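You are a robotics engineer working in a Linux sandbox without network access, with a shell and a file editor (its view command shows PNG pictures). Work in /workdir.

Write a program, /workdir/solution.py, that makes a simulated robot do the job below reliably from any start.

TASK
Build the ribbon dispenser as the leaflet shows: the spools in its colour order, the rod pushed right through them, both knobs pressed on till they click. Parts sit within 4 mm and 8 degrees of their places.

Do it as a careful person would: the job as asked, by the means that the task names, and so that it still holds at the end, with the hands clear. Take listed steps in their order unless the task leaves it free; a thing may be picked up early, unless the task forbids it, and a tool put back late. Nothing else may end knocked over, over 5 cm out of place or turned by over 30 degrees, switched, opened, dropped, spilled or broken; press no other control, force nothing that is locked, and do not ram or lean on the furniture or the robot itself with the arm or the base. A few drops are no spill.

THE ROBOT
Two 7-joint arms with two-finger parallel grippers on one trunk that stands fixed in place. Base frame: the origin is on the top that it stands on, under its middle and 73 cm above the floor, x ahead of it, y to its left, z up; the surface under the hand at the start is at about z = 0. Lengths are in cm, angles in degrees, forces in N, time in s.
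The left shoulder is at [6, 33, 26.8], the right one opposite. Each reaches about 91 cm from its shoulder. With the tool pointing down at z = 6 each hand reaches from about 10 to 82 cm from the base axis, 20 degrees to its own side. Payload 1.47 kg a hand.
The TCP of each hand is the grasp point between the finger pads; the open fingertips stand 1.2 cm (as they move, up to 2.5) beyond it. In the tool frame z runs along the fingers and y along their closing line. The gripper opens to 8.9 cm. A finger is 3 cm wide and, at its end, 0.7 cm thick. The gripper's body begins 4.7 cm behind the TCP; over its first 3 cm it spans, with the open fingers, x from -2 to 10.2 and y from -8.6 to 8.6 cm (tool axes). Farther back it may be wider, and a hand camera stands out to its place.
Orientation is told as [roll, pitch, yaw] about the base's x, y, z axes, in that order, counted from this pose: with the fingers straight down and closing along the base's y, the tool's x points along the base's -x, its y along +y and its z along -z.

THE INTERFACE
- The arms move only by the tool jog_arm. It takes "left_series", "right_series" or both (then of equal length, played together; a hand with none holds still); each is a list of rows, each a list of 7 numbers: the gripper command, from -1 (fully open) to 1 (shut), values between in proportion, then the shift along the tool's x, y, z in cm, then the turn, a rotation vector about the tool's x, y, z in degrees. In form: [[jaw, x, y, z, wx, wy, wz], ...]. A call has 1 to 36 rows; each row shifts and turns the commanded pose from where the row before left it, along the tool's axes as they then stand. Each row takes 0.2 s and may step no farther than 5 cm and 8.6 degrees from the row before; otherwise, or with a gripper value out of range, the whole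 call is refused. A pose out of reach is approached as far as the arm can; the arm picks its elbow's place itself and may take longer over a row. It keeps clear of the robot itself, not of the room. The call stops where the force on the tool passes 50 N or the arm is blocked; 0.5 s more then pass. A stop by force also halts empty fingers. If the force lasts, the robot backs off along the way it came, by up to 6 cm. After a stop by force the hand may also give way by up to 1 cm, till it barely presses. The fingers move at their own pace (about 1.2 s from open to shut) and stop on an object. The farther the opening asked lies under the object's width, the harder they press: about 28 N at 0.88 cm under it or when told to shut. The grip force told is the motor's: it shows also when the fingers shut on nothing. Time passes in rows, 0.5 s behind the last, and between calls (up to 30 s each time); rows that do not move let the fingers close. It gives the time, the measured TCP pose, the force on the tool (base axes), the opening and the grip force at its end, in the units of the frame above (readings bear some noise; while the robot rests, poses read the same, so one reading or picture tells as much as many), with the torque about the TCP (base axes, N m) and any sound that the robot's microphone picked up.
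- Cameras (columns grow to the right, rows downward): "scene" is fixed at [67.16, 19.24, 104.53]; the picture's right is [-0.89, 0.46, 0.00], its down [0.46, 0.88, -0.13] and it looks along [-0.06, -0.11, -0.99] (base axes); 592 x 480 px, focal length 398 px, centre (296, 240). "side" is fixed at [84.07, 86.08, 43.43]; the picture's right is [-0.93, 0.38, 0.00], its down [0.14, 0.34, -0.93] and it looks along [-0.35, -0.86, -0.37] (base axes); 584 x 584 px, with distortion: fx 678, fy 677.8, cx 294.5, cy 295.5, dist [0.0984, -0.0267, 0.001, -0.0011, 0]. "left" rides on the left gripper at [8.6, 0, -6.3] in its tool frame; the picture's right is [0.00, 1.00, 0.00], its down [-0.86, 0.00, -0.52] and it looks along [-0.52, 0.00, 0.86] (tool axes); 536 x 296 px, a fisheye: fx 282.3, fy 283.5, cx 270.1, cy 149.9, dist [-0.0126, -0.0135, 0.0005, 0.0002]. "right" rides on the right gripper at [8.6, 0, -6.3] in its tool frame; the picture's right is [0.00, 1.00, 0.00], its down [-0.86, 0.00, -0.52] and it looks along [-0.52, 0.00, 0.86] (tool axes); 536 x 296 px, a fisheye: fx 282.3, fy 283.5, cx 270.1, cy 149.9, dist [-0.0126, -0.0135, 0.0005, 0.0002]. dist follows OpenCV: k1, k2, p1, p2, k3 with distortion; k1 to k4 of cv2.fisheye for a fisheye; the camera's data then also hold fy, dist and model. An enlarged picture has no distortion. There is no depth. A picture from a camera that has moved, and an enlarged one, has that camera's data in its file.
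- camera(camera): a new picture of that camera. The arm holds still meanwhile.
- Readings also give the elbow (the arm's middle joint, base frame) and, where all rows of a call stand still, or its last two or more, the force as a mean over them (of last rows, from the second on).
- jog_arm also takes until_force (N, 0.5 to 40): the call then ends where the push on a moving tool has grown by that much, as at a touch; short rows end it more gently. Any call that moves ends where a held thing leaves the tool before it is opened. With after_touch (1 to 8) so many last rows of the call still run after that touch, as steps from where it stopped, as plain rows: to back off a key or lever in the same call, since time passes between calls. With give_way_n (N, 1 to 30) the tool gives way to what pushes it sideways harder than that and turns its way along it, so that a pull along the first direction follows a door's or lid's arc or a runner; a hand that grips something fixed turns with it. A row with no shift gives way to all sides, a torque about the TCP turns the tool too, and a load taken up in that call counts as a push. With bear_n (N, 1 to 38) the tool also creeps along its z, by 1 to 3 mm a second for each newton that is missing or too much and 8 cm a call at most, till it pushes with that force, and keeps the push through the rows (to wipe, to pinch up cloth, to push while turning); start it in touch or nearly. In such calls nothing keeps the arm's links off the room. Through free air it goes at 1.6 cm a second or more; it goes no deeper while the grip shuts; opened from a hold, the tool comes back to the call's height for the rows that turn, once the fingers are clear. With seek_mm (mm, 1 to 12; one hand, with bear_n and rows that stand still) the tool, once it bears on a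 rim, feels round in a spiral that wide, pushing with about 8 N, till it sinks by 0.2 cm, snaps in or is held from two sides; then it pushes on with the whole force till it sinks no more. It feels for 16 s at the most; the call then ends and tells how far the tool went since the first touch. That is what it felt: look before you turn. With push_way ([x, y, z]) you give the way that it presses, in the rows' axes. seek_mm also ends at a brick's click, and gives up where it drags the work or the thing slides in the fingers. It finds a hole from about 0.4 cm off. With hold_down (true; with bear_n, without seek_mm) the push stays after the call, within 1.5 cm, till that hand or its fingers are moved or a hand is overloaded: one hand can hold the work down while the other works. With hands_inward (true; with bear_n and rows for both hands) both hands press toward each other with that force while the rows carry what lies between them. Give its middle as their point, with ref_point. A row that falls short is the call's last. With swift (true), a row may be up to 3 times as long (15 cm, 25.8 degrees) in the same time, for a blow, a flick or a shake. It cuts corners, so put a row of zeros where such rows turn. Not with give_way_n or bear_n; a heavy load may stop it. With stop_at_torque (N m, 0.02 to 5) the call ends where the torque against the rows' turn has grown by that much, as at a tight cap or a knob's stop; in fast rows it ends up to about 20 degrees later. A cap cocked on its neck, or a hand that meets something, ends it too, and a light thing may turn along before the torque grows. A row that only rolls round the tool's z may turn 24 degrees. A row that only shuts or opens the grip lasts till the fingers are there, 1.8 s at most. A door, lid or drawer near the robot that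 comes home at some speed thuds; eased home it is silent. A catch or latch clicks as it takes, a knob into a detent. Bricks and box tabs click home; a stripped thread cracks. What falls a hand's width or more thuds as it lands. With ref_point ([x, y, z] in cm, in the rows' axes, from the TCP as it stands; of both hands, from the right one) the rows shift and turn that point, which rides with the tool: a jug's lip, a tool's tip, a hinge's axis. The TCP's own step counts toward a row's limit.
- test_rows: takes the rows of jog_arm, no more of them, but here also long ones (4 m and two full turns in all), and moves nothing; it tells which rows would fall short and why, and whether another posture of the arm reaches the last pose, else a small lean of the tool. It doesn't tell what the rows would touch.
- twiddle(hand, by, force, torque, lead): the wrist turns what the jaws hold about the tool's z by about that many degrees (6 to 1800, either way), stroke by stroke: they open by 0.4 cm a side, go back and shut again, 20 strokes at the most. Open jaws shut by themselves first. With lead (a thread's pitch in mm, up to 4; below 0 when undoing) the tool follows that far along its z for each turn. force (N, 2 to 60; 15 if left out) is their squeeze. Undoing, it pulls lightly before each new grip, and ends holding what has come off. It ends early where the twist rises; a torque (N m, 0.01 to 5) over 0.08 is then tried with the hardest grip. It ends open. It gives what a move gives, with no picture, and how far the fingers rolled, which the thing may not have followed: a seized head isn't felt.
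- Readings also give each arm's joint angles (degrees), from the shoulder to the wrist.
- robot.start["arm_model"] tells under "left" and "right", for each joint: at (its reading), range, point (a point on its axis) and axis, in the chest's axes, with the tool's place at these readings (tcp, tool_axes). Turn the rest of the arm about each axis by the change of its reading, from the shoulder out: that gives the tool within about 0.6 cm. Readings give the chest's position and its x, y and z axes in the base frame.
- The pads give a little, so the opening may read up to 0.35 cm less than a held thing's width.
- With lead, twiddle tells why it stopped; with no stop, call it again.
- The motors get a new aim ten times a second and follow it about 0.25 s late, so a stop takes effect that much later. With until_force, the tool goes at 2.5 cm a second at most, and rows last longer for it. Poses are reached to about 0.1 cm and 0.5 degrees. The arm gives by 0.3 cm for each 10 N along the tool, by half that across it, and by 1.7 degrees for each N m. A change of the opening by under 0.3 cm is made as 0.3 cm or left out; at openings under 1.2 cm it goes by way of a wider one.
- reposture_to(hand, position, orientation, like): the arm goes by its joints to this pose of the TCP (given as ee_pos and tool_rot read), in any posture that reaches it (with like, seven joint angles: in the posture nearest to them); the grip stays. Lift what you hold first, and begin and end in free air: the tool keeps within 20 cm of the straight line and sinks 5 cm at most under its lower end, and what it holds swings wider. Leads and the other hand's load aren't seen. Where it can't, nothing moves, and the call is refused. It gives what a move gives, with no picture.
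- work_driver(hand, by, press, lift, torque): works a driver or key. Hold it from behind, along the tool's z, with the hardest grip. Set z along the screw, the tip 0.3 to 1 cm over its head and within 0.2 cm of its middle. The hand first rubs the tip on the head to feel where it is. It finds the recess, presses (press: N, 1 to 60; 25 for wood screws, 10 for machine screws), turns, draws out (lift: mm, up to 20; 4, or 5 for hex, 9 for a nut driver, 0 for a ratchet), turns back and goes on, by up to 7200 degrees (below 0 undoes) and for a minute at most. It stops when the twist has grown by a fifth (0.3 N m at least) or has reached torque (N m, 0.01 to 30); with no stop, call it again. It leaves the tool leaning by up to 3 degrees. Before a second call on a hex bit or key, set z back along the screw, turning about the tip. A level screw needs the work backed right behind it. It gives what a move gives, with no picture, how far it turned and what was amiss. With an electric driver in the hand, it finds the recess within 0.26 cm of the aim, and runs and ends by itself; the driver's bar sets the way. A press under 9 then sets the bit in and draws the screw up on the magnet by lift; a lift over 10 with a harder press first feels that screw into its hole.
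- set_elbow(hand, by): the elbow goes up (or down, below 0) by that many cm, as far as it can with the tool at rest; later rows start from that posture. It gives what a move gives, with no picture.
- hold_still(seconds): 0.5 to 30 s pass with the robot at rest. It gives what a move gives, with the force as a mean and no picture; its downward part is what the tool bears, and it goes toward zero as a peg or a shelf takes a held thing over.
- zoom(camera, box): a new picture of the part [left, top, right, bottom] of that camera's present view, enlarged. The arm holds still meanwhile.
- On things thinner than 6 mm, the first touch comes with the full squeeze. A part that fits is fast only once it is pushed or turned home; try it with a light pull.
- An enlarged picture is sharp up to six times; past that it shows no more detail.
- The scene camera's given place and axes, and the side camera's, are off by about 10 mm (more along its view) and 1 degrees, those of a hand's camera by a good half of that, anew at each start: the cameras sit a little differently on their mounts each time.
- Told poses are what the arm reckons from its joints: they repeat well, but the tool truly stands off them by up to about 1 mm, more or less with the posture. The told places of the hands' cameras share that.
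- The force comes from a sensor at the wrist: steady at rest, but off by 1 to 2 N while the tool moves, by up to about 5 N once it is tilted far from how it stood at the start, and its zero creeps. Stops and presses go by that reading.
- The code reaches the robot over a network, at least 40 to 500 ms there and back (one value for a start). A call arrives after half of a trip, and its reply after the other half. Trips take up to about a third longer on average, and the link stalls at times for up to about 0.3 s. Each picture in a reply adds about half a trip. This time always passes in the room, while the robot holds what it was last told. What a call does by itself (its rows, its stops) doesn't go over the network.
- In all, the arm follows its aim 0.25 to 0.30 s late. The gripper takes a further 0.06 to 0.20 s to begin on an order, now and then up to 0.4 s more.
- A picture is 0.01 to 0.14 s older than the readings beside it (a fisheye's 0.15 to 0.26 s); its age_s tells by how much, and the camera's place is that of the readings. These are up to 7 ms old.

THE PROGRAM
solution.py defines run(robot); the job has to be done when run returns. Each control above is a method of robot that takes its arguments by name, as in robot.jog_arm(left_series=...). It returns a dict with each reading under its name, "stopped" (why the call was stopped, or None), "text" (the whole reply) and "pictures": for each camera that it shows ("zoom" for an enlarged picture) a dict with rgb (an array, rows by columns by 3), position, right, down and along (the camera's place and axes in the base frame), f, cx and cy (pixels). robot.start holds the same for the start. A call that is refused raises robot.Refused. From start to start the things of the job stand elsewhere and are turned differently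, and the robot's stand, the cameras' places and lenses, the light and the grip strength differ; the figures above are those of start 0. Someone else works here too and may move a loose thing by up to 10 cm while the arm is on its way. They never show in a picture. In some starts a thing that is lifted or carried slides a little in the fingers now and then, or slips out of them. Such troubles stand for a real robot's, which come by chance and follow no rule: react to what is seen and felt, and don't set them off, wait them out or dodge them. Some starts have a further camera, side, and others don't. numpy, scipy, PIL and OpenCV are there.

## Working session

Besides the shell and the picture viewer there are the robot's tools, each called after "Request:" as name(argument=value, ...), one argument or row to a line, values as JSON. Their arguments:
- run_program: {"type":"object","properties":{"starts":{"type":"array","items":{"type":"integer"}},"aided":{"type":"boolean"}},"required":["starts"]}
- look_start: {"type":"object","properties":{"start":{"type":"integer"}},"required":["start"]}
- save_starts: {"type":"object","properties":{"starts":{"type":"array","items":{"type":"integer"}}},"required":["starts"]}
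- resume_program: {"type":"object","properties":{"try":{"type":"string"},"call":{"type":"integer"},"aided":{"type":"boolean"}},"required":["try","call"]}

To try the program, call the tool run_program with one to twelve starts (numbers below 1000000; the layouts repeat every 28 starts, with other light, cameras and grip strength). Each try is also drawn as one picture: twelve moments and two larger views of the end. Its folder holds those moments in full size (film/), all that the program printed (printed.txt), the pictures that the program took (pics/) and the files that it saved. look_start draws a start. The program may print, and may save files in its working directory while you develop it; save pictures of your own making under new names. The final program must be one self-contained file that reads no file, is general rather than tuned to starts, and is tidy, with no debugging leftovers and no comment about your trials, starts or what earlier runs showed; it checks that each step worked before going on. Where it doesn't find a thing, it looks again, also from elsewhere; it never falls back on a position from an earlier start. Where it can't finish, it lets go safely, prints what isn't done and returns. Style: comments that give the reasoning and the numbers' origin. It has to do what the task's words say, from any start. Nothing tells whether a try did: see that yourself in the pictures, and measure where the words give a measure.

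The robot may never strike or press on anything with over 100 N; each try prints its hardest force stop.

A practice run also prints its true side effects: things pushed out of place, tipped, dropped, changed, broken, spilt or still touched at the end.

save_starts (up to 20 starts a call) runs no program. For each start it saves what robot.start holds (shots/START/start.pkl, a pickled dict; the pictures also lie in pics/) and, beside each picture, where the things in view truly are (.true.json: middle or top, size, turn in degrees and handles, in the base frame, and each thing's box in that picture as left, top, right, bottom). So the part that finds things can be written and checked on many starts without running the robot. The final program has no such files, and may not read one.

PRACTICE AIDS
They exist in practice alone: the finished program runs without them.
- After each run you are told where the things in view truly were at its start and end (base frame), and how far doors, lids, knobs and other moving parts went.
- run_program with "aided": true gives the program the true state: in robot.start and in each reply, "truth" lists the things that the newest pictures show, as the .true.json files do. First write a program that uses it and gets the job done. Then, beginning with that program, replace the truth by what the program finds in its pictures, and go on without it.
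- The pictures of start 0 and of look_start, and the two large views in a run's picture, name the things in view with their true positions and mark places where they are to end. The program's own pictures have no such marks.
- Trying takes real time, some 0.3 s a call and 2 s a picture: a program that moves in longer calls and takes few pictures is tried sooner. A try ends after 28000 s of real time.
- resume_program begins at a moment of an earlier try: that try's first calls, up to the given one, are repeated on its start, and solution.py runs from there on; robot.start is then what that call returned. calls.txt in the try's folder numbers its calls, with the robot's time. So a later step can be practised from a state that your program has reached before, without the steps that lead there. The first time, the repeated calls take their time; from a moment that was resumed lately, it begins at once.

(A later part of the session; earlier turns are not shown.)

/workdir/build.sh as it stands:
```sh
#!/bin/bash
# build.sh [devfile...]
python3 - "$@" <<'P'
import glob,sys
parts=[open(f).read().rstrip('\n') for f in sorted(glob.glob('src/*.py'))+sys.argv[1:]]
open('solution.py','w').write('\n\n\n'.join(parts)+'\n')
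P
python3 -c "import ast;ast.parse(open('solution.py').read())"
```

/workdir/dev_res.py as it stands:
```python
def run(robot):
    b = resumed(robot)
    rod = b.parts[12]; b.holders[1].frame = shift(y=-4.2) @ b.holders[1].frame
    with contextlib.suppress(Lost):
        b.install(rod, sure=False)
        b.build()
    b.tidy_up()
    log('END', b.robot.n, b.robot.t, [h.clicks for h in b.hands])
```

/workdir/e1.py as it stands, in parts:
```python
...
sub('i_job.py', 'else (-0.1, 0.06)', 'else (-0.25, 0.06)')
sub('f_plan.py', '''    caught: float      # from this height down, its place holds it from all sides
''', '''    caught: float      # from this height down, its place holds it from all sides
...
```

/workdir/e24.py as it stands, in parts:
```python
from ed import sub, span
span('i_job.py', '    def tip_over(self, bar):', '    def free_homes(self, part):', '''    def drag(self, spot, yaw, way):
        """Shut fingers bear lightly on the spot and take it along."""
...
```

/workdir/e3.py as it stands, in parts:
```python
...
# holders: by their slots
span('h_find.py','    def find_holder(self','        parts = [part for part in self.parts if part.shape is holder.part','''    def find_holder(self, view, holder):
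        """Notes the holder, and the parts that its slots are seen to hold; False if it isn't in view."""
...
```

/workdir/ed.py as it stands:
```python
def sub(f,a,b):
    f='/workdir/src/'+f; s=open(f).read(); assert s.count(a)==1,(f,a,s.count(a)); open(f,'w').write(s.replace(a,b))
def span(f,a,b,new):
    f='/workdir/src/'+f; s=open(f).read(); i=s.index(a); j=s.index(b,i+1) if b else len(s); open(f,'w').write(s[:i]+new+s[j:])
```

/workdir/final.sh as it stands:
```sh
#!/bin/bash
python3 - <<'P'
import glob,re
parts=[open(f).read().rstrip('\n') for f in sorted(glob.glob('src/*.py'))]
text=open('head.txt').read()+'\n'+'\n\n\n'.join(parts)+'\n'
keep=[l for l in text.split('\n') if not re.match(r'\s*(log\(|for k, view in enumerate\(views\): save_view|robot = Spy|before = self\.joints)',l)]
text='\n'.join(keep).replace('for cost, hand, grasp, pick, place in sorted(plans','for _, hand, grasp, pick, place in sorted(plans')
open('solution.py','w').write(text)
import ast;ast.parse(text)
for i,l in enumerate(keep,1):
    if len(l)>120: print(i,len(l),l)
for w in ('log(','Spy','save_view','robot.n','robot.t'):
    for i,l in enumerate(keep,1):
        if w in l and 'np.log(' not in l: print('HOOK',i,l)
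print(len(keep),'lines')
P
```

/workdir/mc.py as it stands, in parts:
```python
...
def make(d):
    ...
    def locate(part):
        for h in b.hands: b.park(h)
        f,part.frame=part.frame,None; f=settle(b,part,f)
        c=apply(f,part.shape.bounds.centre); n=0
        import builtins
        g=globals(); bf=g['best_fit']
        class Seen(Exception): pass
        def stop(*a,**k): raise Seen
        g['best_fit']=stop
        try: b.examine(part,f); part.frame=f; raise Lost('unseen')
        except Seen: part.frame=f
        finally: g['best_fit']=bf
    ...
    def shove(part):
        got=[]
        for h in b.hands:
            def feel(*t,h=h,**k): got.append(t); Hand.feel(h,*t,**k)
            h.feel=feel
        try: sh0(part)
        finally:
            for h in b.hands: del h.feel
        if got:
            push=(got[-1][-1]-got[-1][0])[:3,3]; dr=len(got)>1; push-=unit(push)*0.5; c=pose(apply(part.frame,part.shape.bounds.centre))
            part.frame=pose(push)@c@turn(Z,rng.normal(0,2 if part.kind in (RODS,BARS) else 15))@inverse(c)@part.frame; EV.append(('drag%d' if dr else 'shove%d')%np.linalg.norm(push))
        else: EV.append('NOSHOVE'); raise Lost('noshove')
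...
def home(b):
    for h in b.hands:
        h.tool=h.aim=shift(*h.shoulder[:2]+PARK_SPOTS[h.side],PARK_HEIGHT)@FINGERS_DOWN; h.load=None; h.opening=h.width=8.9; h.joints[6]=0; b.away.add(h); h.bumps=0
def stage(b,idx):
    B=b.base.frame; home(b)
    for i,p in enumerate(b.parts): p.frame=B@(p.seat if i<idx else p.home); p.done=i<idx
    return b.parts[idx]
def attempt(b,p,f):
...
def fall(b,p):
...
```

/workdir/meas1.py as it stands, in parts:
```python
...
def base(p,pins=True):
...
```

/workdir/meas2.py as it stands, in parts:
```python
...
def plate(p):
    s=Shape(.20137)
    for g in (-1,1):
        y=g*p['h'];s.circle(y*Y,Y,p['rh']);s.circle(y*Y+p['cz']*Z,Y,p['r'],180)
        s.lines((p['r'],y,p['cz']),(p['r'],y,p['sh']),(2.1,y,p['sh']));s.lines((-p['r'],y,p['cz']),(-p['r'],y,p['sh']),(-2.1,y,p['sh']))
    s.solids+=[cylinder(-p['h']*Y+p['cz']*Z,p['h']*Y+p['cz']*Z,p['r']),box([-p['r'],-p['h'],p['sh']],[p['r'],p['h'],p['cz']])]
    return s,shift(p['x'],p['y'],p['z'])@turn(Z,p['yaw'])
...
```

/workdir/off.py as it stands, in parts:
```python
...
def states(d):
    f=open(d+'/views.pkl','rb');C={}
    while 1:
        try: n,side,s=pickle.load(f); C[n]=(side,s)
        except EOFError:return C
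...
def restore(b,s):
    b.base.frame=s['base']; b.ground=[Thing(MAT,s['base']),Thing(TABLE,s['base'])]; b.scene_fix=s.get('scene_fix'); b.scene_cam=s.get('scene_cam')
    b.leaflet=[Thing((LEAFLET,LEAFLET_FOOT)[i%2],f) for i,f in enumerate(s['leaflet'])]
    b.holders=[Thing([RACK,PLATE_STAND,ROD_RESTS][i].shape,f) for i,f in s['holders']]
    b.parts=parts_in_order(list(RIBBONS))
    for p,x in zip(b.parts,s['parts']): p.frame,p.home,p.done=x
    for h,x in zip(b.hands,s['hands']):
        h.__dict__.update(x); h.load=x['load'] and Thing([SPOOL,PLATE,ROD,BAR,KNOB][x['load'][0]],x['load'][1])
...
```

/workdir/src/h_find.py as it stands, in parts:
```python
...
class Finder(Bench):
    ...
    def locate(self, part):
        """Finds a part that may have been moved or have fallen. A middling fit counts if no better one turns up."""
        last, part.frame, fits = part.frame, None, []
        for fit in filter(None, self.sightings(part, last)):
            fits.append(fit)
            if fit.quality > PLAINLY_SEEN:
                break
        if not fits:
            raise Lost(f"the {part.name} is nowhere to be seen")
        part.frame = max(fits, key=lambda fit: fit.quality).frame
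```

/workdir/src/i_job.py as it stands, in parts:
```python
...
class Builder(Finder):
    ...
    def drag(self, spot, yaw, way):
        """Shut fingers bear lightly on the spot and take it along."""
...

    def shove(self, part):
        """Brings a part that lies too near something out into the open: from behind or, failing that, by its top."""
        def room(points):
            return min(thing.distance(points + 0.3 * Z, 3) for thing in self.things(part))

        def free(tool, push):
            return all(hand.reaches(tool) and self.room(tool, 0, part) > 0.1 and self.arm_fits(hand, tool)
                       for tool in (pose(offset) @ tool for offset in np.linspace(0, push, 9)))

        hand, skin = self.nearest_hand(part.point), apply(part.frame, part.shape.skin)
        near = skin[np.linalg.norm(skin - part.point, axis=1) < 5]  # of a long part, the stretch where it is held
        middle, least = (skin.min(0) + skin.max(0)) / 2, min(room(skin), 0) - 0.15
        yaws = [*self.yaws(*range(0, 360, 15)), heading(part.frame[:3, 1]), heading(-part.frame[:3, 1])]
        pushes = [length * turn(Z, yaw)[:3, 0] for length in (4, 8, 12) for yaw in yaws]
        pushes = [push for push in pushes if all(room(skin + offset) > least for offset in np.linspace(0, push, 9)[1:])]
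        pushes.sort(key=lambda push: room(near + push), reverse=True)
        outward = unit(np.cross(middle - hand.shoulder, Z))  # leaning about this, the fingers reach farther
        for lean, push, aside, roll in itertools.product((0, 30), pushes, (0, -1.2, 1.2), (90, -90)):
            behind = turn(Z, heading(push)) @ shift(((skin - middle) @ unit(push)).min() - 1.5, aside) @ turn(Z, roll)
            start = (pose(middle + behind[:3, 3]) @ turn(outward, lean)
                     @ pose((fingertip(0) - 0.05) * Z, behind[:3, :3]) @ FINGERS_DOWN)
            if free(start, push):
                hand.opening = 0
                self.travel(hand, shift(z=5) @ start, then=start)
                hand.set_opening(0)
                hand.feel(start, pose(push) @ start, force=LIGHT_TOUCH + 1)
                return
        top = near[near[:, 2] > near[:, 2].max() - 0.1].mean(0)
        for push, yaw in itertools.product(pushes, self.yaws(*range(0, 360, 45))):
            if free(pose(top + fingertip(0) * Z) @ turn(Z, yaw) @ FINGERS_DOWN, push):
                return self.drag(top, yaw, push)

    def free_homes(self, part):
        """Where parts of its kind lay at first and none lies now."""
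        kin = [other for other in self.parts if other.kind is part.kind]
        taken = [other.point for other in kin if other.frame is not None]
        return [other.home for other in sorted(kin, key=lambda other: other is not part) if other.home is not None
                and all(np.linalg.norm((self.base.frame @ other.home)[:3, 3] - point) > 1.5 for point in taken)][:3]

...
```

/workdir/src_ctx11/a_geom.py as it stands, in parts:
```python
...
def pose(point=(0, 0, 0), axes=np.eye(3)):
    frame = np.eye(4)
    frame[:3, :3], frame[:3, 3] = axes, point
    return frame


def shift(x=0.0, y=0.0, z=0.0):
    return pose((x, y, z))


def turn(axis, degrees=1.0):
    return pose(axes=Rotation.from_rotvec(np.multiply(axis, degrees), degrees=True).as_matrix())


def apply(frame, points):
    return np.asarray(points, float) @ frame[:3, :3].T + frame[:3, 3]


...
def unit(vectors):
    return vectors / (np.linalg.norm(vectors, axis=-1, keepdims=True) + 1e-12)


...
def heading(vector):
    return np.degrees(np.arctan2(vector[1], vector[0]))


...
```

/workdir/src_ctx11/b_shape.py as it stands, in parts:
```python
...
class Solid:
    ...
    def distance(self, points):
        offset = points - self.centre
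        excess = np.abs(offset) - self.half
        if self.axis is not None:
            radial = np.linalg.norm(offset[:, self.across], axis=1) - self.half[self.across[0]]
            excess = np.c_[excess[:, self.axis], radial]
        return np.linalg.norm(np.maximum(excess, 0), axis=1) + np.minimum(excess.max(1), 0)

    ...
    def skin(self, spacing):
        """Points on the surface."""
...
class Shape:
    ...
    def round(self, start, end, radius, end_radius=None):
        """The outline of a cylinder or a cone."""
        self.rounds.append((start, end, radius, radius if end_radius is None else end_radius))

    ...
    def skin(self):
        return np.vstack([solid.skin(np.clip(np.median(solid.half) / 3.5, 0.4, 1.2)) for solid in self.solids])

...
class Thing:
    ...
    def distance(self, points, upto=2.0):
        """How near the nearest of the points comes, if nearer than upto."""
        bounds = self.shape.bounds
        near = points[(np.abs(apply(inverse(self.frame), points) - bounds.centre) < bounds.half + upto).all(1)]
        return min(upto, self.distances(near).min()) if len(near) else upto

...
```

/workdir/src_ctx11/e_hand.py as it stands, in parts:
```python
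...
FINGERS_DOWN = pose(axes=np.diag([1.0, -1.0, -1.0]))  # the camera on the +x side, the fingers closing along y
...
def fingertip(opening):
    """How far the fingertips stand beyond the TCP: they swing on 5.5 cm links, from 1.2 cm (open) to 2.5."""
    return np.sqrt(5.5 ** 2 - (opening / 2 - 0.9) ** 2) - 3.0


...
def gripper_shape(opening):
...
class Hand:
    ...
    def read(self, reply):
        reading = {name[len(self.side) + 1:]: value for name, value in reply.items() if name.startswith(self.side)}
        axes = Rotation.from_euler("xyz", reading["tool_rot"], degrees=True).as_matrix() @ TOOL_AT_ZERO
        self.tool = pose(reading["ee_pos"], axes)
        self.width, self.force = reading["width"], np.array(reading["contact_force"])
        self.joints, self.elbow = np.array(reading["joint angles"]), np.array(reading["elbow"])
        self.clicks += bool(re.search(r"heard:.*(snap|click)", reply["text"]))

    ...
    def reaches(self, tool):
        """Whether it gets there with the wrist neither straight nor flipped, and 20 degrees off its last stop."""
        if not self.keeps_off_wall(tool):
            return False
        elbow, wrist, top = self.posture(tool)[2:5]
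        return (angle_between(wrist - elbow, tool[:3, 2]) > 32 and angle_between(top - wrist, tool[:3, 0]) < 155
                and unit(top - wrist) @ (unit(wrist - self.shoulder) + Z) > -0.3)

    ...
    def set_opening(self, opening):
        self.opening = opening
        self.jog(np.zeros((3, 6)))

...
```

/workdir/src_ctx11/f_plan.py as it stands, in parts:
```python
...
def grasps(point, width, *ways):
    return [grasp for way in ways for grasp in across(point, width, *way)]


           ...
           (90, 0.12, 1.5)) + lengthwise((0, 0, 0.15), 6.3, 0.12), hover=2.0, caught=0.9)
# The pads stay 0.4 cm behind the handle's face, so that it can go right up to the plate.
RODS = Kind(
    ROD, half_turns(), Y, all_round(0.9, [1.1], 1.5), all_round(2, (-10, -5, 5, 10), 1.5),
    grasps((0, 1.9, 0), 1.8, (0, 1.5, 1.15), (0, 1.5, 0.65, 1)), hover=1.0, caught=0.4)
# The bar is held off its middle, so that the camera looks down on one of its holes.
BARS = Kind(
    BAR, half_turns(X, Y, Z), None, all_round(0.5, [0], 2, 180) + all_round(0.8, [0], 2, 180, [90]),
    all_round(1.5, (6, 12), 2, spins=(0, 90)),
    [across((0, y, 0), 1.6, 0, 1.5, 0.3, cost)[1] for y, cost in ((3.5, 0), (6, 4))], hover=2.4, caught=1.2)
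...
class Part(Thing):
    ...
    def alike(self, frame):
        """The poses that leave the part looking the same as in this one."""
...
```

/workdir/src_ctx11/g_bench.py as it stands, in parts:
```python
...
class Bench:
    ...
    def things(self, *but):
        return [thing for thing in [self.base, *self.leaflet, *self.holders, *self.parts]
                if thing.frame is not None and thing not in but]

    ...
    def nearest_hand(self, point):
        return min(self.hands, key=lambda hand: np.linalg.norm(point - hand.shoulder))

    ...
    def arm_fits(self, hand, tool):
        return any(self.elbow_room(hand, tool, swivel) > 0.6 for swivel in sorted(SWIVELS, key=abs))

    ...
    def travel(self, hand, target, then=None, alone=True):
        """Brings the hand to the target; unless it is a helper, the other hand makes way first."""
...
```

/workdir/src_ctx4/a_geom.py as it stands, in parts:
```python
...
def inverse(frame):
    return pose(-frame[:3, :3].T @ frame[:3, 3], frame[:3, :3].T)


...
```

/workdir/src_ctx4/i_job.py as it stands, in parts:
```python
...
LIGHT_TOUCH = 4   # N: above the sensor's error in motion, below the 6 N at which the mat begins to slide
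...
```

Request:
resume_program(
  try="045_start5607",
  call=822,
)

```text
start 5607: the program ran to its end; ended at 2034 s after 319 calls; force stops 0; side effects: none; picture: runs/048_start5607/film.png
truly, at the start (base frame, cm): dispenser end plate middle [44.0, -32.0, 4.7], turned 90.0 degrees; dispenser end plate middle [44.0, -26.0, 4.7], turned 90.0 degrees; red ribbon spool middle [57.2, -24.8, 4.0], turned 90.0 degrees; orange ribbon spool middle [57.3, 25.0, 4.0], turned 90.0 degrees; yellow ribbon spool middle [57.2, -33.2, 4.0], turned 90.0 degrees; green ribbon spool middle [57.3, 16.6, 4.0], turned 90.0 degrees; teal ribbon spool middle [57.2, -20.6, 4.0], turned 90.0 degrees; blue ribbon spool middle [57.3, 33.4, 4.0], turned 90.0 degrees; purple ribbon spool middle [57.2, -37.4, 4.0], turned 90.0 degrees; pink ribbon spool middle [57.3, 29.2, 4.0], turned 90.0 degrees; white ribbon spool middle [57.2, -29.0, 4.0], turned 90.0 degrees; black ribbon spool middle [57.3, 20.8, 4.0], turned 90.0 degrees; dispenser rod middle [53.9, -2.1, 3.1], turned 90.0 degrees; ribbon guide bar middle [60.0, -2.0, 1.6], turned 90.0 degrees; push-on knob middle [48.0, 20.0, 2.0], turned 90.0 degrees; push-on knob middle [48.0, 27.0, 2.0], turned 90.0 degrees
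truly, at the end (base frame, cm): dispenser end plate middle [41.1, -14.9, 4.9], turned 90.0 degrees; dispenser end plate middle [41.0, 10.7, 4.9], turned 90.0 degrees; red ribbon spool middle [41.1, -12.7, 4.8], turned 90.0 degrees; orange ribbon spool middle [41.1, -10.4, 4.8], turned 90.0 degrees; yellow ribbon spool middle [41.2, -7.9, 4.8], turned 90.0 degrees; green ribbon spool middle [41.1, -5.6, 4.8], turned 90.0 degrees; teal ribbon spool middle [41.0, -3.3, 4.8], turned 90.0 degrees; blue ribbon spool middle [40.9, -0.8, 4.8], turned 90.0 degrees; purple ribbon spool middle [41.1, 1.4, 4.8], turned 90.0 degrees; pink ribbon spool middle [41.1, 3.8, 4.8], turned 90.0 degrees; white ribbon spool middle [40.9, 6.2, 4.8], turned 90.0 degrees; black ribbon spool middle [41.0, 8.5, 4.8], turned 90.0 degrees; dispenser rod middle [56.3, -0.7, 1.8], turned 95.0 degrees; ribbon guide bar middle [60.1, -2.0, 1.6], turned 91.0 degrees; push-on knob middle [48.0, 20.0, 2.0], turned 90.0 degrees; push-on knob middle [48.0, 27.0, 2.0], turned 90.0 degrees
rod: no grasp for the rod where it lay
rod: no grasp for the rod where it lay
rod: no grasp for the rod where it lay
rod: no grasp for the rod where it lay
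rod: no grasp for the rod where it lay
rod: no grasp for the rod where it lay
rod: no grasp for the rod where it lay
```

```bash
cd /workdir && grep -vE "inspect|repostured|colours|survey|leaflet| base" runs/048_start5607/log.txt | cut -c1-170 | head -60; cat > t52.py <<'E'
exec(open('mc.py').read())
np.set_printoptions(suppress=True, precision=2, linewidth=250)
b=make('runs/048_start5607'); B=b.base.frame
S=states('runs/048_start5607'); s=S[max(S)][1]; restore(b,s); B=b.base.frame; home(b)
p=b.parts[12]; print(inverse(B)@p.frame)
for t in b.holders: print((inverse(B)@t.frame)[:3,3])
for g in p.kind.grasps:
    for f in p.alike(p.frame):
        t=f@g.tool
        if t[2,2]<-0.99: 
            sk=apply(t,gripper_shape(2.4).skin)
            print(g.cost,[round(float(x.distance(sk)),2) for x in b.ground+b.things(p)])
E
python3 t52.py
```

```text
== rod 0 call 17 t 1414.8
  ends 0.84 [0.42, 0.51]
examine rod 0.84 [16.07 11.34 -1.35  1.05  0.04  4.82]
 off rod 16.13 -2.81
 on top -0.06 [0.1 0.3 0.6]
 dragged [-5.64  5.51 -0.02] [-5.67  5.64  0.  ] [-0.1  0.1  0. ]
MISHAP no grasp for the rod where it lay 58
== rod 1 call 59 t 1506.8
  ends 0.34 [0.28, 0.34]
  search [0.54, 0.5, 0.28, 0.28, 0.19, 0.18, 0.08, 0.16]
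  ends 0.8 [0.42, 0.51]
examine rod 0.8 [14.14 13.98 -1.33  1.05  0.04  4.98]
 off rod 14.12 -2.8
MISHAP no grasp for the rod where it lay 114
== rod 2 call 115 t 1619.4
  ends 0.81 [0.41, 0.53]
examine rod 0.81 [14.18 13.96 -1.36  1.05  0.04  4.81]
 off rod 14.15 -2.82
MISHAP no grasp for the rod where it lay 155
== rod 3 call 156 t 1699.0
  ends 0.8 [0.41, 0.51]
examine rod 0.8 [14.16 13.95 -1.32  1.12  0.04  4.87]
 off rod 14.13 -2.79
MISHAP no grasp for the rod where it lay 195
== rod 4 call 196 t 1781.0
  ends 0.79 [0.4, 0.51]
examine rod 0.79 [14.16 13.95 -1.31  0.99  0.04  4.89]
 off rod 14.14 -2.78
MISHAP no grasp for the rod where it lay 235
== rod 5 call 236 t 1865.5
  ends 0.8 [0.4, 0.51]
examine rod 0.8 [14.17 13.94 -1.31  1.03  0.04  4.88]
 off rod 14.14 -2.77
MISHAP no grasp for the rod where it lay 275
== rod 6 call 276 t 1947.0
  ends 0.81 [0.4, 0.51]
examine rod 0.81 [14.16 13.94 -1.31  1.09  0.04  4.87]
 off rod 14.14 -2.78
MISHAP no grasp for the rod where it lay 314
END 319 2033.7 [0, 0]
[[ 1.   -0.08  0.   14.16]
 [ 0.08  1.   -0.02 13.94]
 [ 0.    0.02  1.   -1.31]
 [ 0.    0.    0.    1.  ]]
[ 16.12 -26.92  -2.2 ]
[16.06 26.98 -2.2 ]
[  2.85 -26.92  -2.2 ]
[12.79 -1.17 -2.2 ]
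0.0 [-0.24, 0.86, 2.0, 2.0, 2.0, 2.0, -0.63, 2.0, 2.0, 2.0, 2.0, 2.0, 2.0, 2.0, 2.0, 2.0, 2.0, 2.0, 2.0, 2.0, 2.0, 2.0, 2.0, 2.0]
0.0 [-0.41, 0.69, 2.0, 2.0, 2.0, 2.0, -0.54, 2.0, 2.0, 2.0, 2.0, 2.0, 2.0, 2.0, 2.0, 2.0, 2.0, 2.0, 2.0, 2.0, 2.0, 2.0, 2.0, 2.0]
0.0 [-0.41, 0.69, 2.0, 2.0, 2.0, 2.0, -0.66, 2.0, 2.0, 2.0, 2.0, 2.0, 2.0, 2.0, 2.0, 2.0, 2.0, 2.0, 2.0, 2.0, 2.0, 2.0, 2.0, 2.0]
0.0 [-0.24, 0.86, 2.0, 2.0, 2.0, 2.0, -0.63, 2.0, 2.0, 2.0, 2.0, 2.0, 2.0, 2.0, 2.0, 2.0, 2.0, 2.0, 2.0, 2.0, 2.0, 2.0, 2.0, 2.0]
0.0 [-0.41, 0.69, 2.0, 2.0, 2.0, 2.0, -0.54, 2.0, 2.0, 2.0, 2.0, 2.0, 2.0, 2.0, 2.0, 2.0, 2.0, 2.0, 2.0, 2.0, 2.0, 2.0, 2.0, 2.0]
0.0 [-0.41, 0.69, 2.0, 2.0, 2.0, 2.0, -0.66, 2.0, 2.0, 2.0, 2.0, 2.0, 2.0, 2.0, 2.0, 2.0, 2.0, 2.0, 2.0, 2.0, 2.0, 2.0, 2.0, 2.0]
1 [0.26, 1.36, 2.0, 2.0, 2.0, 2.0, -0.67, 2.0, 2.0, 2.0, 2.0, 2.0, 2.0, 2.0, 2.0, 2.0, 2.0, 2.0, 2.0, 2.0, 2.0, 2.0, 2.0, 2.0]
1 [0.09, 1.19, 2.0, 2.0, 2.0, 2.0, -0.63, 2.0, 2.0, 2.0, 2.0, 2.0, 2.0, 2.0, 2.0, 2.0, 2.0, 2.0, 2.0, 2.0, 2.0, 2.0, 2.0, 2.0]
1 [0.09, 1.19, 2.0, 2.0, 2.0, 2.0, -0.56, 2.0, 2.0, 2.0, 2.0, 2.0, 2.0, 2.0, 2.0, 2.0, 2.0, 2.0, 2.0, 2.0, 2.0, 2.0, 2.0, 2.0]
1 [0.26, 1.36, 2.0, 2.0, 2.0, 2.0, -0.67, 2.0, 2.0, 2.0, 2.0, 2.0, 2.0, 2.0, 2.0, 2.0, 2.0, 2.0, 2.0, 2.0, 2.0, 2.0, 2.0, 2.0]
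1 [0.09, 1.19, 2.0, 2.0, 2.0, 2.0, -0.63, 2.0, 2.0, 2.0, 2.0, 2.0, 2.0, 2.0, 2.0, 2.0, 2.0, 2.0, 2.0, 2.0, 2.0, 2.0, 2.0, 2.0]
1 [0.09, 1.19, 2.0, 2.0, 2.0, 2.0, -0.56, 2.0, 2.0, 2.0, 2.0, 2.0, 2.0, 2.0, 2.0, 2.0, 2.0, 2.0, 2.0, 2.0, 2.0, 2.0, 2.0, 2.0]
```

```bash
cd /workdir && cat > e25.py <<'E'
from ed import sub, span
sub('i_job.py',"""        def room(points):
            return min(thing.distance(points + 0.3 * Z, 3) for thing in self.things(part))

        def free(tool, push):""","""        def rooms(points):
            return np.array([thing.distance(points + 0.3 * Z, 3) for thing in self.things(part)])

        def free(tool, push):""")
span('i_job.py',"        near = skin[np.linalg.norm(skin - part.point","        outward = unit(np.cross(middle","""        near = skin[np.linalg.norm(skin - part.point, axis=1) < 3.7]  # of a long part, the stretch where it is held
        middle, least = (skin.min(0) + skin.max(0)) / 2, np.minimum(rooms(skin), 0) - 0.15
        yaws = [*self.yaws(*range(0, 360, 15)), heading(part.frame[:3, 1]), heading(-part.frame[:3, 1])]
        pushes = [length * turn(Z, yaw)[:3, 0] for length in (2, 4, 8, 12) for yaw in yaws]
        pushes = [push for push in pushes
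                  if all((rooms(skin + offset) > least).all() for offset in np.linspace(0, push, 13)[1:])]
        pushes.sort(key=lambda push: rooms(near + push).min(), reverse=True)
""")
sub('f_plan.py',"""# The pads stay 0.4 cm behind the handle's face, so that it can go right up to the plate.
""","""# The pads stay 0.4 cm behind the handle's face, so that it can go right up to the plate. Flush with its end instead,
# they can take it from where it has fallen and lay it back on its rests.
""")
sub('f_plan.py',"""    grasps((0, 1.9, 0), 1.8, (0, 1.5, 1.15), (0, 1.5, 0.65, 1)), hover=1.0, caught=0.4)""",
"""    grasps((0, 1.9, 0), 1.8, (0, 1.5, 1.15), (0, 1.5, 0.65, 1), (0, 2.6, 0.65, 3)), hover=1.0, caught=0.4)""")
E
python3 e25.py
cat > t53.py <<'E'
exec(open('mc.py').read())
b=make('runs/048_start5607'); B=b.base.frame
sh=b.shove
def shove(p):
    sh(p); print('   now',(inverse(B)@p.frame)[:3,3])
b.shove=shove
for x,y,a in eval(sys.argv[1]):
    p=stage(b,12); attempt(b,p,B@shift(x,y,-1.33)@turn(Z,a)@turn(X,1.1))
E
(python3 t53.py "[(14.16,13.94,4.8),(16.3,11.3,-10)]" > a.txt 2>&1 &); python3 t53.py "[(16.07,11.34,4.83),(16.6,12.5,0)]" | cut -c1-200; sleep 20; cut -c1-200 a.txt
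```

```text
rod [17.1 -1.1 -1.6] [ 5.  1. -0.] ok shove1 !no grasp for the rod w l1/0 29s
rod [16.6  0.  -1.6] [-0.  1.  0.] ok l1/0 3s
rod [15.2  1.5 -1.6] [5. 1. 0.] ok shove1 !no grasp for the rod w l1/0 29s
```

```bash
cd /workdir && cat > e26.py <<'E'
from ed import sub, span
span('i_job.py',"    def shove(self, part):","    def free_homes(self, part):",'''    def shove(self, part):
        """Brings a part that lies too near something out into the open.

        It is pushed from behind. With no room there, or if it is long and would only pivot, it is dragged by its top.
        """
        def rooms(points):
            return np.array([thing.distance(points + 0.3 * Z, 3) for thing in self.things(part)])

        def free(start, push):
            return all(hand.reaches(tool) and self.room(tool, 0, part) > 0.1 and self.arm_fits(hand, tool)
                       for tool in (pose(offset) @ start for offset in np.linspace(0, push, 9)))

        hand, skin = self.nearest_hand(part.point), apply(part.frame, part.shape.skin)
        near = skin[np.linalg.norm(skin - part.point, axis=1) < 3.7]  # of a long part, the stretch where it is held
        middle, least = (skin.min(0) + skin.max(0)) / 2, np.minimum(rooms(skin), 0) - 0.15
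        yaws = [*self.yaws(*range(0, 360, 15)), heading(part.frame[:3, 1]), heading(-part.frame[:3, 1])]
        pushes = [length * turn(Z, yaw)[:3, 0] for length in (2, 4, 8, 12) for yaw in yaws]
        pushes = [push for push in pushes
                  if all((rooms(skin + offset) > least).all() for offset in np.linspace(0, push, 13)[1:])]
        pushes.sort(key=lambda push: rooms(near + push).min(), reverse=True)
        outward = unit(np.cross(middle - hand.shoulder, Z))  # leaning about this, the fingers reach farther
        leans = () if part.kind in (RODS, BARS) else (0, 30)
        for lean, push, aside, roll in itertools.product(leans, pushes, (0, -1.2, 1.2), (90, -90)):
            behind = turn(Z, heading(push)) @ shift(((skin - middle) @ unit(push)).min() - 1.5, aside) @ turn(Z, roll)
            start = (pose(middle + behind[:3, 3]) @ turn(outward, lean)
                     @ pose((fingertip(0) - 0.05) * Z, behind[:3, :3]) @ FINGERS_DOWN)
            if free(start, push):
                hand.opening = 0
                self.travel(hand, shift(z=5) @ start, then=start)
                hand.set_opening(0)
                hand.feel(start, pose(push) @ start, force=LIGHT_TOUCH + 1)
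                return
        top = near[near[:, 2] > near[:, 2].max() - 0.1].mean(0)
        for push, roll in itertools.product(pushes, (0, 180, 45, -45, 135, -135, 90, -90)):
            if free(pose(top + fingertip(0) * Z) @ turn(Z, heading(push) + roll) @ FINGERS_DOWN, push):
                return self.drag(top, heading(push) + roll, push)

''')
E
python3 e26.py; ./build.sh devlog.py dev_model.py dev_res.py; python3 t53.py "[(16.07,11.34,4.83)]" | cut -c1-200; cat a.txt | cut -c1-200
```

```text
rod [17.1 -1.1 -1.6] [ 5.  1. -0.] ok drag1 !no grasp for the rod w l1/0 27s
rod [15.2  1.5 -1.6] [5. 1. 0.] ok shove1 !no grasp for the rod w l1/0 29s
rod [14.1 -1.  -1.6] [-10.   1.   0.] ok shove1 !no grasp for the rod w drag11 !no grasp for the rod w l1/0 51s
```

Request:
resume_program(
  try="045_start5607",
  call=822,
)

```text
start 5607: the program ran to its end; ended at 2049 s after 378 calls; force stops 0; side effects: none; picture: runs/049_start5607/film.png
truly, at the start (base frame, cm): dispenser end plate middle [44.0, -32.0, 4.7], turned 90.0 degrees; dispenser end plate middle [44.0, -26.0, 4.7], turned 90.0 degrees; red ribbon spool middle [57.2, -24.8, 4.0], turned 90.0 degrees; orange ribbon spool middle [57.3, 25.0, 4.0], turned 90.0 degrees; yellow ribbon spool middle [57.2, -33.2, 4.0], turned 90.0 degrees; green ribbon spool middle [57.3, 16.6, 4.0], turned 90.0 degrees; teal ribbon spool middle [57.2, -20.6, 4.0], turned 90.0 degrees; blue ribbon spool middle [57.3, 33.4, 4.0], turned 90.0 degrees; purple ribbon spool middle [57.2, -37.4, 4.0], turned 90.0 degrees; pink ribbon spool middle [57.3, 29.2, 4.0], turned 90.0 degrees; white ribbon spool middle [57.2, -29.0, 4.0], turned 90.0 degrees; black ribbon spool middle [57.3, 20.8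, 4.0], turned 90.0 degrees; dispenser rod middle [53.9, -2.1, 3.1], turned 90.0 degrees; ribbon guide bar middle [60.0, -2.0, 1.6], turned 90.0 degrees; push-on knob middle [48.0, 20.0, 2.0], turned 90.0 degrees; push-on knob middle [48.0, 27.0, 2.0], turned 90.0 degrees
truly, at the end (base frame, cm): dispenser end plate middle [41.1, -14.9, 4.9], turned 90.0 degrees; dispenser end plate middle [41.0, 10.7, 4.9], turned 90.0 degrees; red ribbon spool middle [41.1, -12.7, 4.8], turned 90.0 degrees; orange ribbon spool middle [41.1, -10.4, 4.8], turned 90.0 degrees; yellow ribbon spool middle [41.1, -7.9, 4.8], turned 90.0 degrees; green ribbon spool middle [41.1, -5.7, 4.8], turned 90.0 degrees; teal ribbon spool middle [41.0, -3.3, 4.8], turned 90.0 degrees; blue ribbon spool middle [40.9, -0.8, 4.8], turned 90.0 degrees; purple ribbon spool middle [41.1, 1.4, 4.8], turned 90.0 degrees; pink ribbon spool middle [41.1, 3.7, 4.8], turned 90.0 degrees; white ribbon spool middle [40.9, 6.2, 4.8], turned 90.0 degrees; black ribbon spool middle [41.0, 8.5, 4.8], turned 90.0 degrees; dispenser rod middle [41.0, -1.8, 4.6], turned 90.0 degrees; ribbon guide bar middle [46.2, -2.1, 4.1], turned 90.0 degrees; push-on knob middle [46.3, -12.6, 5.5], turned 60.0 degrees; push-on knob middle [46.2, 8.4, 5.5], turned 61.0 degrees
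rod: no grasp for the rod where it lay
guide bar: the right arm fell short: stopped in row 12 (right hand): the held thing left the tool; the commanded pose is now the measured one
```

```bash
cd /workdir; sed -i 's/turn(Z,rng.normal(0,2 if part.kind in (RODS,BARS) else 15))/turn(Z,rng.normal(0,2 if part.kind in (RODS,BARS) else 10))/' mc.py; (timeout 570 python3 mc.py runs/048_start5607 3 40 spk > a.txt 2>&1 &); timeout 570 python3 mc.py runs/048_start5607 4 40 pk > b.txt 2>&1; cut -c1-190 a.txt b.txt | sed 's/!no grasp for the [a-z ]\{1,6\}//g' | grep -vE " ok( [lr][0-9]+/[0-9]+)+ [0-9]+s$"; wc -l a.txt b.txt
```

```text
0 first knob [ 9.3 12.  -1.3] [-15.  90.   0.] ok l0/0 l0/0 l0/0 l0/0 r0/0 l57/31 !the first knob isn't i l57/31 15s
Traceback (most recent call last):
  File "/workdir/mc.py", line 107, in <module>
    p=stage(b,idx); print(k,end=' '); ok+=attempt(b,p,fall(b,p))
  File "/workdir/mc.py", line 77, in stage
    for i,p in enumerate(b.parts): p.frame=B@(p.seat if i<idx else p.home); p.done=i<idx
                                           ~^^~~~~~~~~~~~~~~~~~~~~~~~~~~~~
ValueError: matmul: Input operand 1 does not have enough dimensions (has 0, gufunc core with signature (n?,k),(k,m?)->(n?,m?) requires 1)
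1 first end plate [ -8.4 -18.   -1.9] [60. 90.  0.] ok r0/0 r0/0 r0/0 r58/31 !the first end plate is r58/31 !the first end plate is r0/0 12s
2 second end plate [-6.7 -9.4 -1.9] [180.  90.   0.] ok r0/0 r0/0 l48/41 !the second end plate i l48/41 8s
3 first end plate [ -5.8 -25.2  -1.9] [-70.  90.   0.] ok r0/0 r0/0 r0/0 r58/31 !the first end plate is r58/31 !the first end plate is r0/0 11s
4 second end plate [-9.7 -2.8 -1.9] [-160.   90.    0.] ok r0/0 r0/0 l48/41 !the second end plate i l48/41 9s
5 first end plate [  9.2 -32.9  -1.9] [170.  90.   0.] ok r0/0 r0/0 r0/0 r0/0 l57/31 !the first end plate is l57/31 !the first end plate is r0/0 13s
6 first end plate [ -4.2 -30.6  -1.9] [-160.   90.    0.] ok r0/0 r0/0 r0/0 r0/0 l57/31 !the first end plate is l57/31 !the first end plate is r0/0 13s
7 first knob [10.1  8.5 -1.3] [-120.   90.    0.] ok l0/0 r0/0 r0/0 r0/0 l0/0 l57/31 !the first knob isn't i l58/31 12s
8 first end plate [ -2.9 -19.2  -1.9] [20. 90.  0.] ok r0/0 r0/0 r0/0 r58/31 !the first end plate is r58/31 !the first end plate is r0/0 13s
9 first end plate [  9.3 -24.3  -1.9] [40. 90.  0.] ok shove11 shove7 r0/0 r0/0 r0/0 r58/31 !the first end plate is r58/31 !the first end plat
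11 first knob [11.1 -5.9 -1.3] [-90.  90.   0.] ok r0/0 r0/0 r0/0 r0/0 r0/0 l57/31 !the first knob isn't i l58/31 14s
12 first end plate [ -4.4 -32.1  -1.9] [-90.  90.   0.] ok r0/0 r0/0 r0/0 r58/31 !the first end plate is r58/31 !the first end plate is r0/0 11s
13 second end plate [  8.9 -30.6  -1.9] [-20.  90.   0.] ok r0/0 r0/0 l48/41 !the second end plate i l48/41 7s
15 second end plate [  1.  -17.6  -1.9] [110.  90.   0.] ok shove7 r0/0 r0/0 l48/41 !the second end plate i l48/41 8s
16 first knob [ 5.9 16.7 -1.3] [-120.   90.    0.] ok shove7 l0/0 l0/0 r0/0 l0/0 l0/0 l57/31 !the first knob isn't i l58/31 16s
17 second end plate [-7.6  3.6 -1.9] [90. 90.  0.] LOST 't be put in its place l0/0 l0/0 l48/41 !the second end plate i shove1 shove1 shove1 !
18 second knob [ 9.6 23.  -1.3] [-30.  90.   0.] ok l0/0 l0/0 r58/31 !the second knob isn't  r57/31 9s
19 first knob [ 7.7 -6.6 -1.3] [135.  90.   0.] ok shove1 shove1 shove7 l57/31 13s
22 first end plate [ -3.1 -23.2  -1.9] [150.  90.   0.] ok shove7 r0/0 r0/0 r0/0 r58/31 !the first end plate is r58/31 !the first end plate is r0/0 19s
24 first knob [10.4 -6.  -1.3] [-0. 90.  0.] ok r0/0 r0/0 r0/0 r0/0 r0/0 l57/31 !the first knob isn't i l57/31 12s
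25 first knob [ 8.7  3.9 -1.3] [-90.  90.   0.] ok l0/0 l0/0 l0/0 r0/0 l0/0 l57/31 !the first knob isn't i l58/31 13s
26 second end plate [5.3 1.7 0.2] [-10.  90.   0.] ok r0/0 r0/0 l48/41 !the second end plate i l48/41 11s
27 first knob [10.  -0.2 -1.3] [-45.  90.   0.] ok r0/0 l0/0 l0/0 l0/0 l0/0 l57/31 !the first knob isn't i l57/31 12s
28 first end plate [-11.5 -22.   -1.9] [-80.  90.   0.] ok r0/0 r0/0 r0/0 r58/31 !the first end plate is r58/31 !the first end plate is r0/0 14s
29 second knob [ 5.3 18.4 -1.3] [45. 90.  0.] ok l0/0 l0/0 r58/31 !the second knob isn't  r57/31 10s
30 first knob [ 9.6 -6.7 -1.3] [-165.   90.    0.] ok r0/0 r0/0 r0/0 r0/0 r0/0 l57/31 !the first knob isn't i l58/31 12s
31 first end plate [ -9.7 -16.1  -1.9] [-90.  90.   0.] ok r0/0 r0/0 r0/0 r58/31 !the first end plate is r58/31 !the first end plate is r0/0 13s
32 second end plate [-6.5 -6.6 -1.9] [160.  90.   0.] ok r0/0 r0/0 l48/41 !the second end plate i l48/41 10s
33 second end plate [-7.2 -3.1 -1.9] [20. 90.  0.] ok r0/0 r0/0 l48/41 !the second end plate i l48/41 9s
34 first end plate [ -5.3 -23.7  -1.9] [80. 90.  0.] ok r0/0 r0/0 r0/0 r58/31 !the first end plate is r58/31 !the first end plate is r0/0 11s
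35 second knob [ 8.3 19.2 -1.3] [-60.  90.   0.] ok l0/0 l0/0 r58/31 !the second knob isn't  r58/31 9s
36 second knob [ 8.1 26.2 -1.3] [75. 90.  0.] ok l0/0 l0/0 r58/31 !the second knob isn't  r57/31 7s
37 first end plate [ -8.5 -12.4  -1.9] [-30.  90.   0.] ok r0/0 r0/0 r0/0 r58/31 !the first end plate is r58/31 !the first end plate is r0/0 13s
38 first end plate [ -6.9 -36.4  -1.9] [60. 90.  0.] ok r0/0 r0/0 r0/0 r58/31 !the first end plate is r58/31 !the first end plate is r0/0 15s
39 second end plate [ -8.1 -18.9  -1.9] [50. 90.  0.] ok r0/0 r0/0 l48/41 !the second end plate i l48/41 6s
OK 39
  10 a.txt
  41 b.txt
  51 total
```

```bash
cd /workdir && grep "^17" b.txt; python3 - <<'E'
from ed import sub
sub('i_job.py',"""        pushes = [length * turn(Z, yaw)[:3, 0] for length in (2, 4, 8, 12) for yaw in yaws]
""","""        lengths, leans = ((2, 4, 8, 12), ()) if part.kind in (RODS, BARS) else ((4, 8, 12), (0, 30))
        pushes = [length * turn(Z, yaw)[:3, 0] for length in lengths for yaw in yaws]
""")
sub('i_job.py',"""        leans = () if part.kind in (RODS, BARS) else (0, 30)
""","")
E
cat > t54.py <<'E'
exec(open('mc.py').read().split("if __name__=='__main__'")[0])
b=make(sys.argv[1])
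sh=b.shove
def shove(p):
    a=inverse(b.base.frame)@p.frame; sh(p); print('   from',a[:3,3],a[2,:3],'now',(inverse(b.base.frame)@p.frame)[:3,3])
b.shove=shove
for k in eval(sys.argv[3]):
    rng=np.random.default_rng([int(sys.argv[2]),k])
    kind=rng.choice(list(sys.argv[4])); idx=dict(s=rng.integers(10),p=10+rng.integers(2),r=12,b=13,k=14+rng.integers(2))[kind]
    p=stage(b,idx); print(k,end=' '); attempt(b,p,fall(b,p))
E
(timeout 400 python3 mc.py runs/045_start5604 3 30 s > a.txt 2>&1 &); python3 t54.py runs/048_start5607 4 "[17,19]" pk | cut -c1-330
```

```text
17 second end plate [-7.6  3.6 -1.9] [90. 90.  0.] LOST 't be put in its place l0/0 l0/0 l48/41 !the second end plate i shove1 !no grasp for the secon shove1 !no grasp for the secon shove1 !no grasp for the secon shove1 !no grasp for the secon shove1 !no grasp for the secon shove1 !no grasp for the secon 45s
17 second end plate [-7.6  3.6 -1.9] [90. 90.  0.] LOST 't be put in its place l0/0 l0/0 l48/41 !the second end plate i shove3 !no grasp for the secon shove3 !no grasp for the secon shove3 !no grasp for the secon shove3 !no grasp for the secon shove3 !no grasp for the secon shove3 !no grasp for the secon 42s
19 first knob [ 7.7 -6.6 -1.3] [135.  90.   0.] ok shove3 !no grasp for the first shove3 !no grasp for the first shove7 !no grasp for the first l0/0 r0/0 l0/0 l0/0 l0/0 l57/31 !the first knob isn't i l58/31 23s
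```

```bash
cd /workdir && python3 - <<'E'
from ed import sub
sub('h_find.py',"""        part.frame = max(fits, key=lambda fit: fit.quality).frame""",
"""        frame = max(fits, key=lambda fit: fit.quality).frame
        # Seen a mm too low, as one of the arms may, a flat part would seem to leave the fingertips no room.
        part.frame = shift(z=-min(0, *[top.distance(apply(frame, part.shape.skin)) for top in self.ground])) @ frame""")
s=open('mc.py').read()
s=s.replace("except Seen: part.frame=f","except Seen: part.frame=shift(z=-min(0,*[t.distance(apply(f,part.shape.skin)) for t in b.ground]))@f")
open('mc.py','w').write(s)
E
python3 t54.py runs/048_start5607 4 "[17]" pk | cut -c1-330; sleep 200; cut -c1-190 a.txt | sed 's/!no grasp for the [a-z ]\{1,6\}//g' | grep -E "LOST|OK|Error"; wc -l a.txt
```

```text
17 second end plate [-7.6  3.6 -1.9] [90. 90.  0.] ok l0/0 l0/0 l48/41 !the second end plate i l48/41 9s
27 a.txt
```

```bash
cd /workdir && sleep 45; cut -c1-190 a.txt | grep -E "LOST|OK|Error"; pkill -f mc.py; cat final.sh chk.py; ./final.sh && python3 chk.py; cp solution.py final_v2.py
```

```text
OK 30
#!/bin/bash
python3 - <<'P'
import glob,re
parts=[open(f).read().rstrip('\n') for f in sorted(glob.glob('src/*.py'))]
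text=open('head.txt').read()+'\n'+'\n\n\n'.join(parts)+'\n'
keep=[l for l in text.split('\n') if not re.match(r'\s*(log\(|for k, view in enumerate\(views\): save_view|robot = Spy|before = self\.joints)',l)]
text='\n'.join(keep).replace('for cost, hand, grasp, pick, place in sorted(plans','for _, hand, grasp, pick, place in sorted(plans')
open('solution.py','w').write(text)
import ast;ast.parse(text)
for i,l in enumerate(keep,1):
    if len(l)>120: print(i,len(l),l)
for w in ('log(','Spy','save_view','robot.n','robot.t'):
    for i,l in enumerate(keep,1):
        if w in l and 'np.log(' not in l: print('HOOK',i,l)
print(len(keep),'lines')
P
import ast,re,collections,builtins
src=open('solution.py').read(); t=ast.parse(src)
for f in ast.walk(t):
    if isinstance(f,ast.FunctionDef):
        st={n.id for n in ast.walk(f) if isinstance(n,ast.Name) and isinstance(n.ctx,ast.Store)}|{a.arg for a in f.args.args}
        ld={n.id for n in ast.walk(f) if isinstance(n,ast.Name) and isinstance(n.ctx,ast.Load)}
        for v in st-ld-{'_','self'}: print('unused',f.name,v)
words=collections.Counter(re.findall(r'\w+',src))
for n in ast.walk(t):
    if isinstance(n,(ast.FunctionDef,ast.ClassDef)) and words[n.name]<2: print('dead',n.name)
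    if isinstance(n,ast.Name) and n.id.isupper() and words[n.id]<2: print('dead',n.id)
    if isinstance(n,ast.Attribute) and isinstance(n.ctx,ast.Store) and words[n.attr]<2: print('dead attr',n.attr)
defined={n.id for n in ast.walk(t) if isinstance(n,ast.Name) and isinstance(n.ctx,ast.Store)}|{n.arg for n in ast.walk(t) if isinstance(n,ast.arg)}|{n.name for n in ast.walk(t) if isinstance(n,(ast.FunctionDef,ast.ClassDef,ast.ExceptHandler))}|{(a.asname or a.name) for n in ast.walk(t) if isinstance(n,(ast.Import,ast.ImportFrom)) for a in n.names}|set(dir(builtins))
print('undefined',{n.id for n in ast.walk(t) if isinstance(n,ast.Name)}-defined)
2252 lines
undefined set()
```

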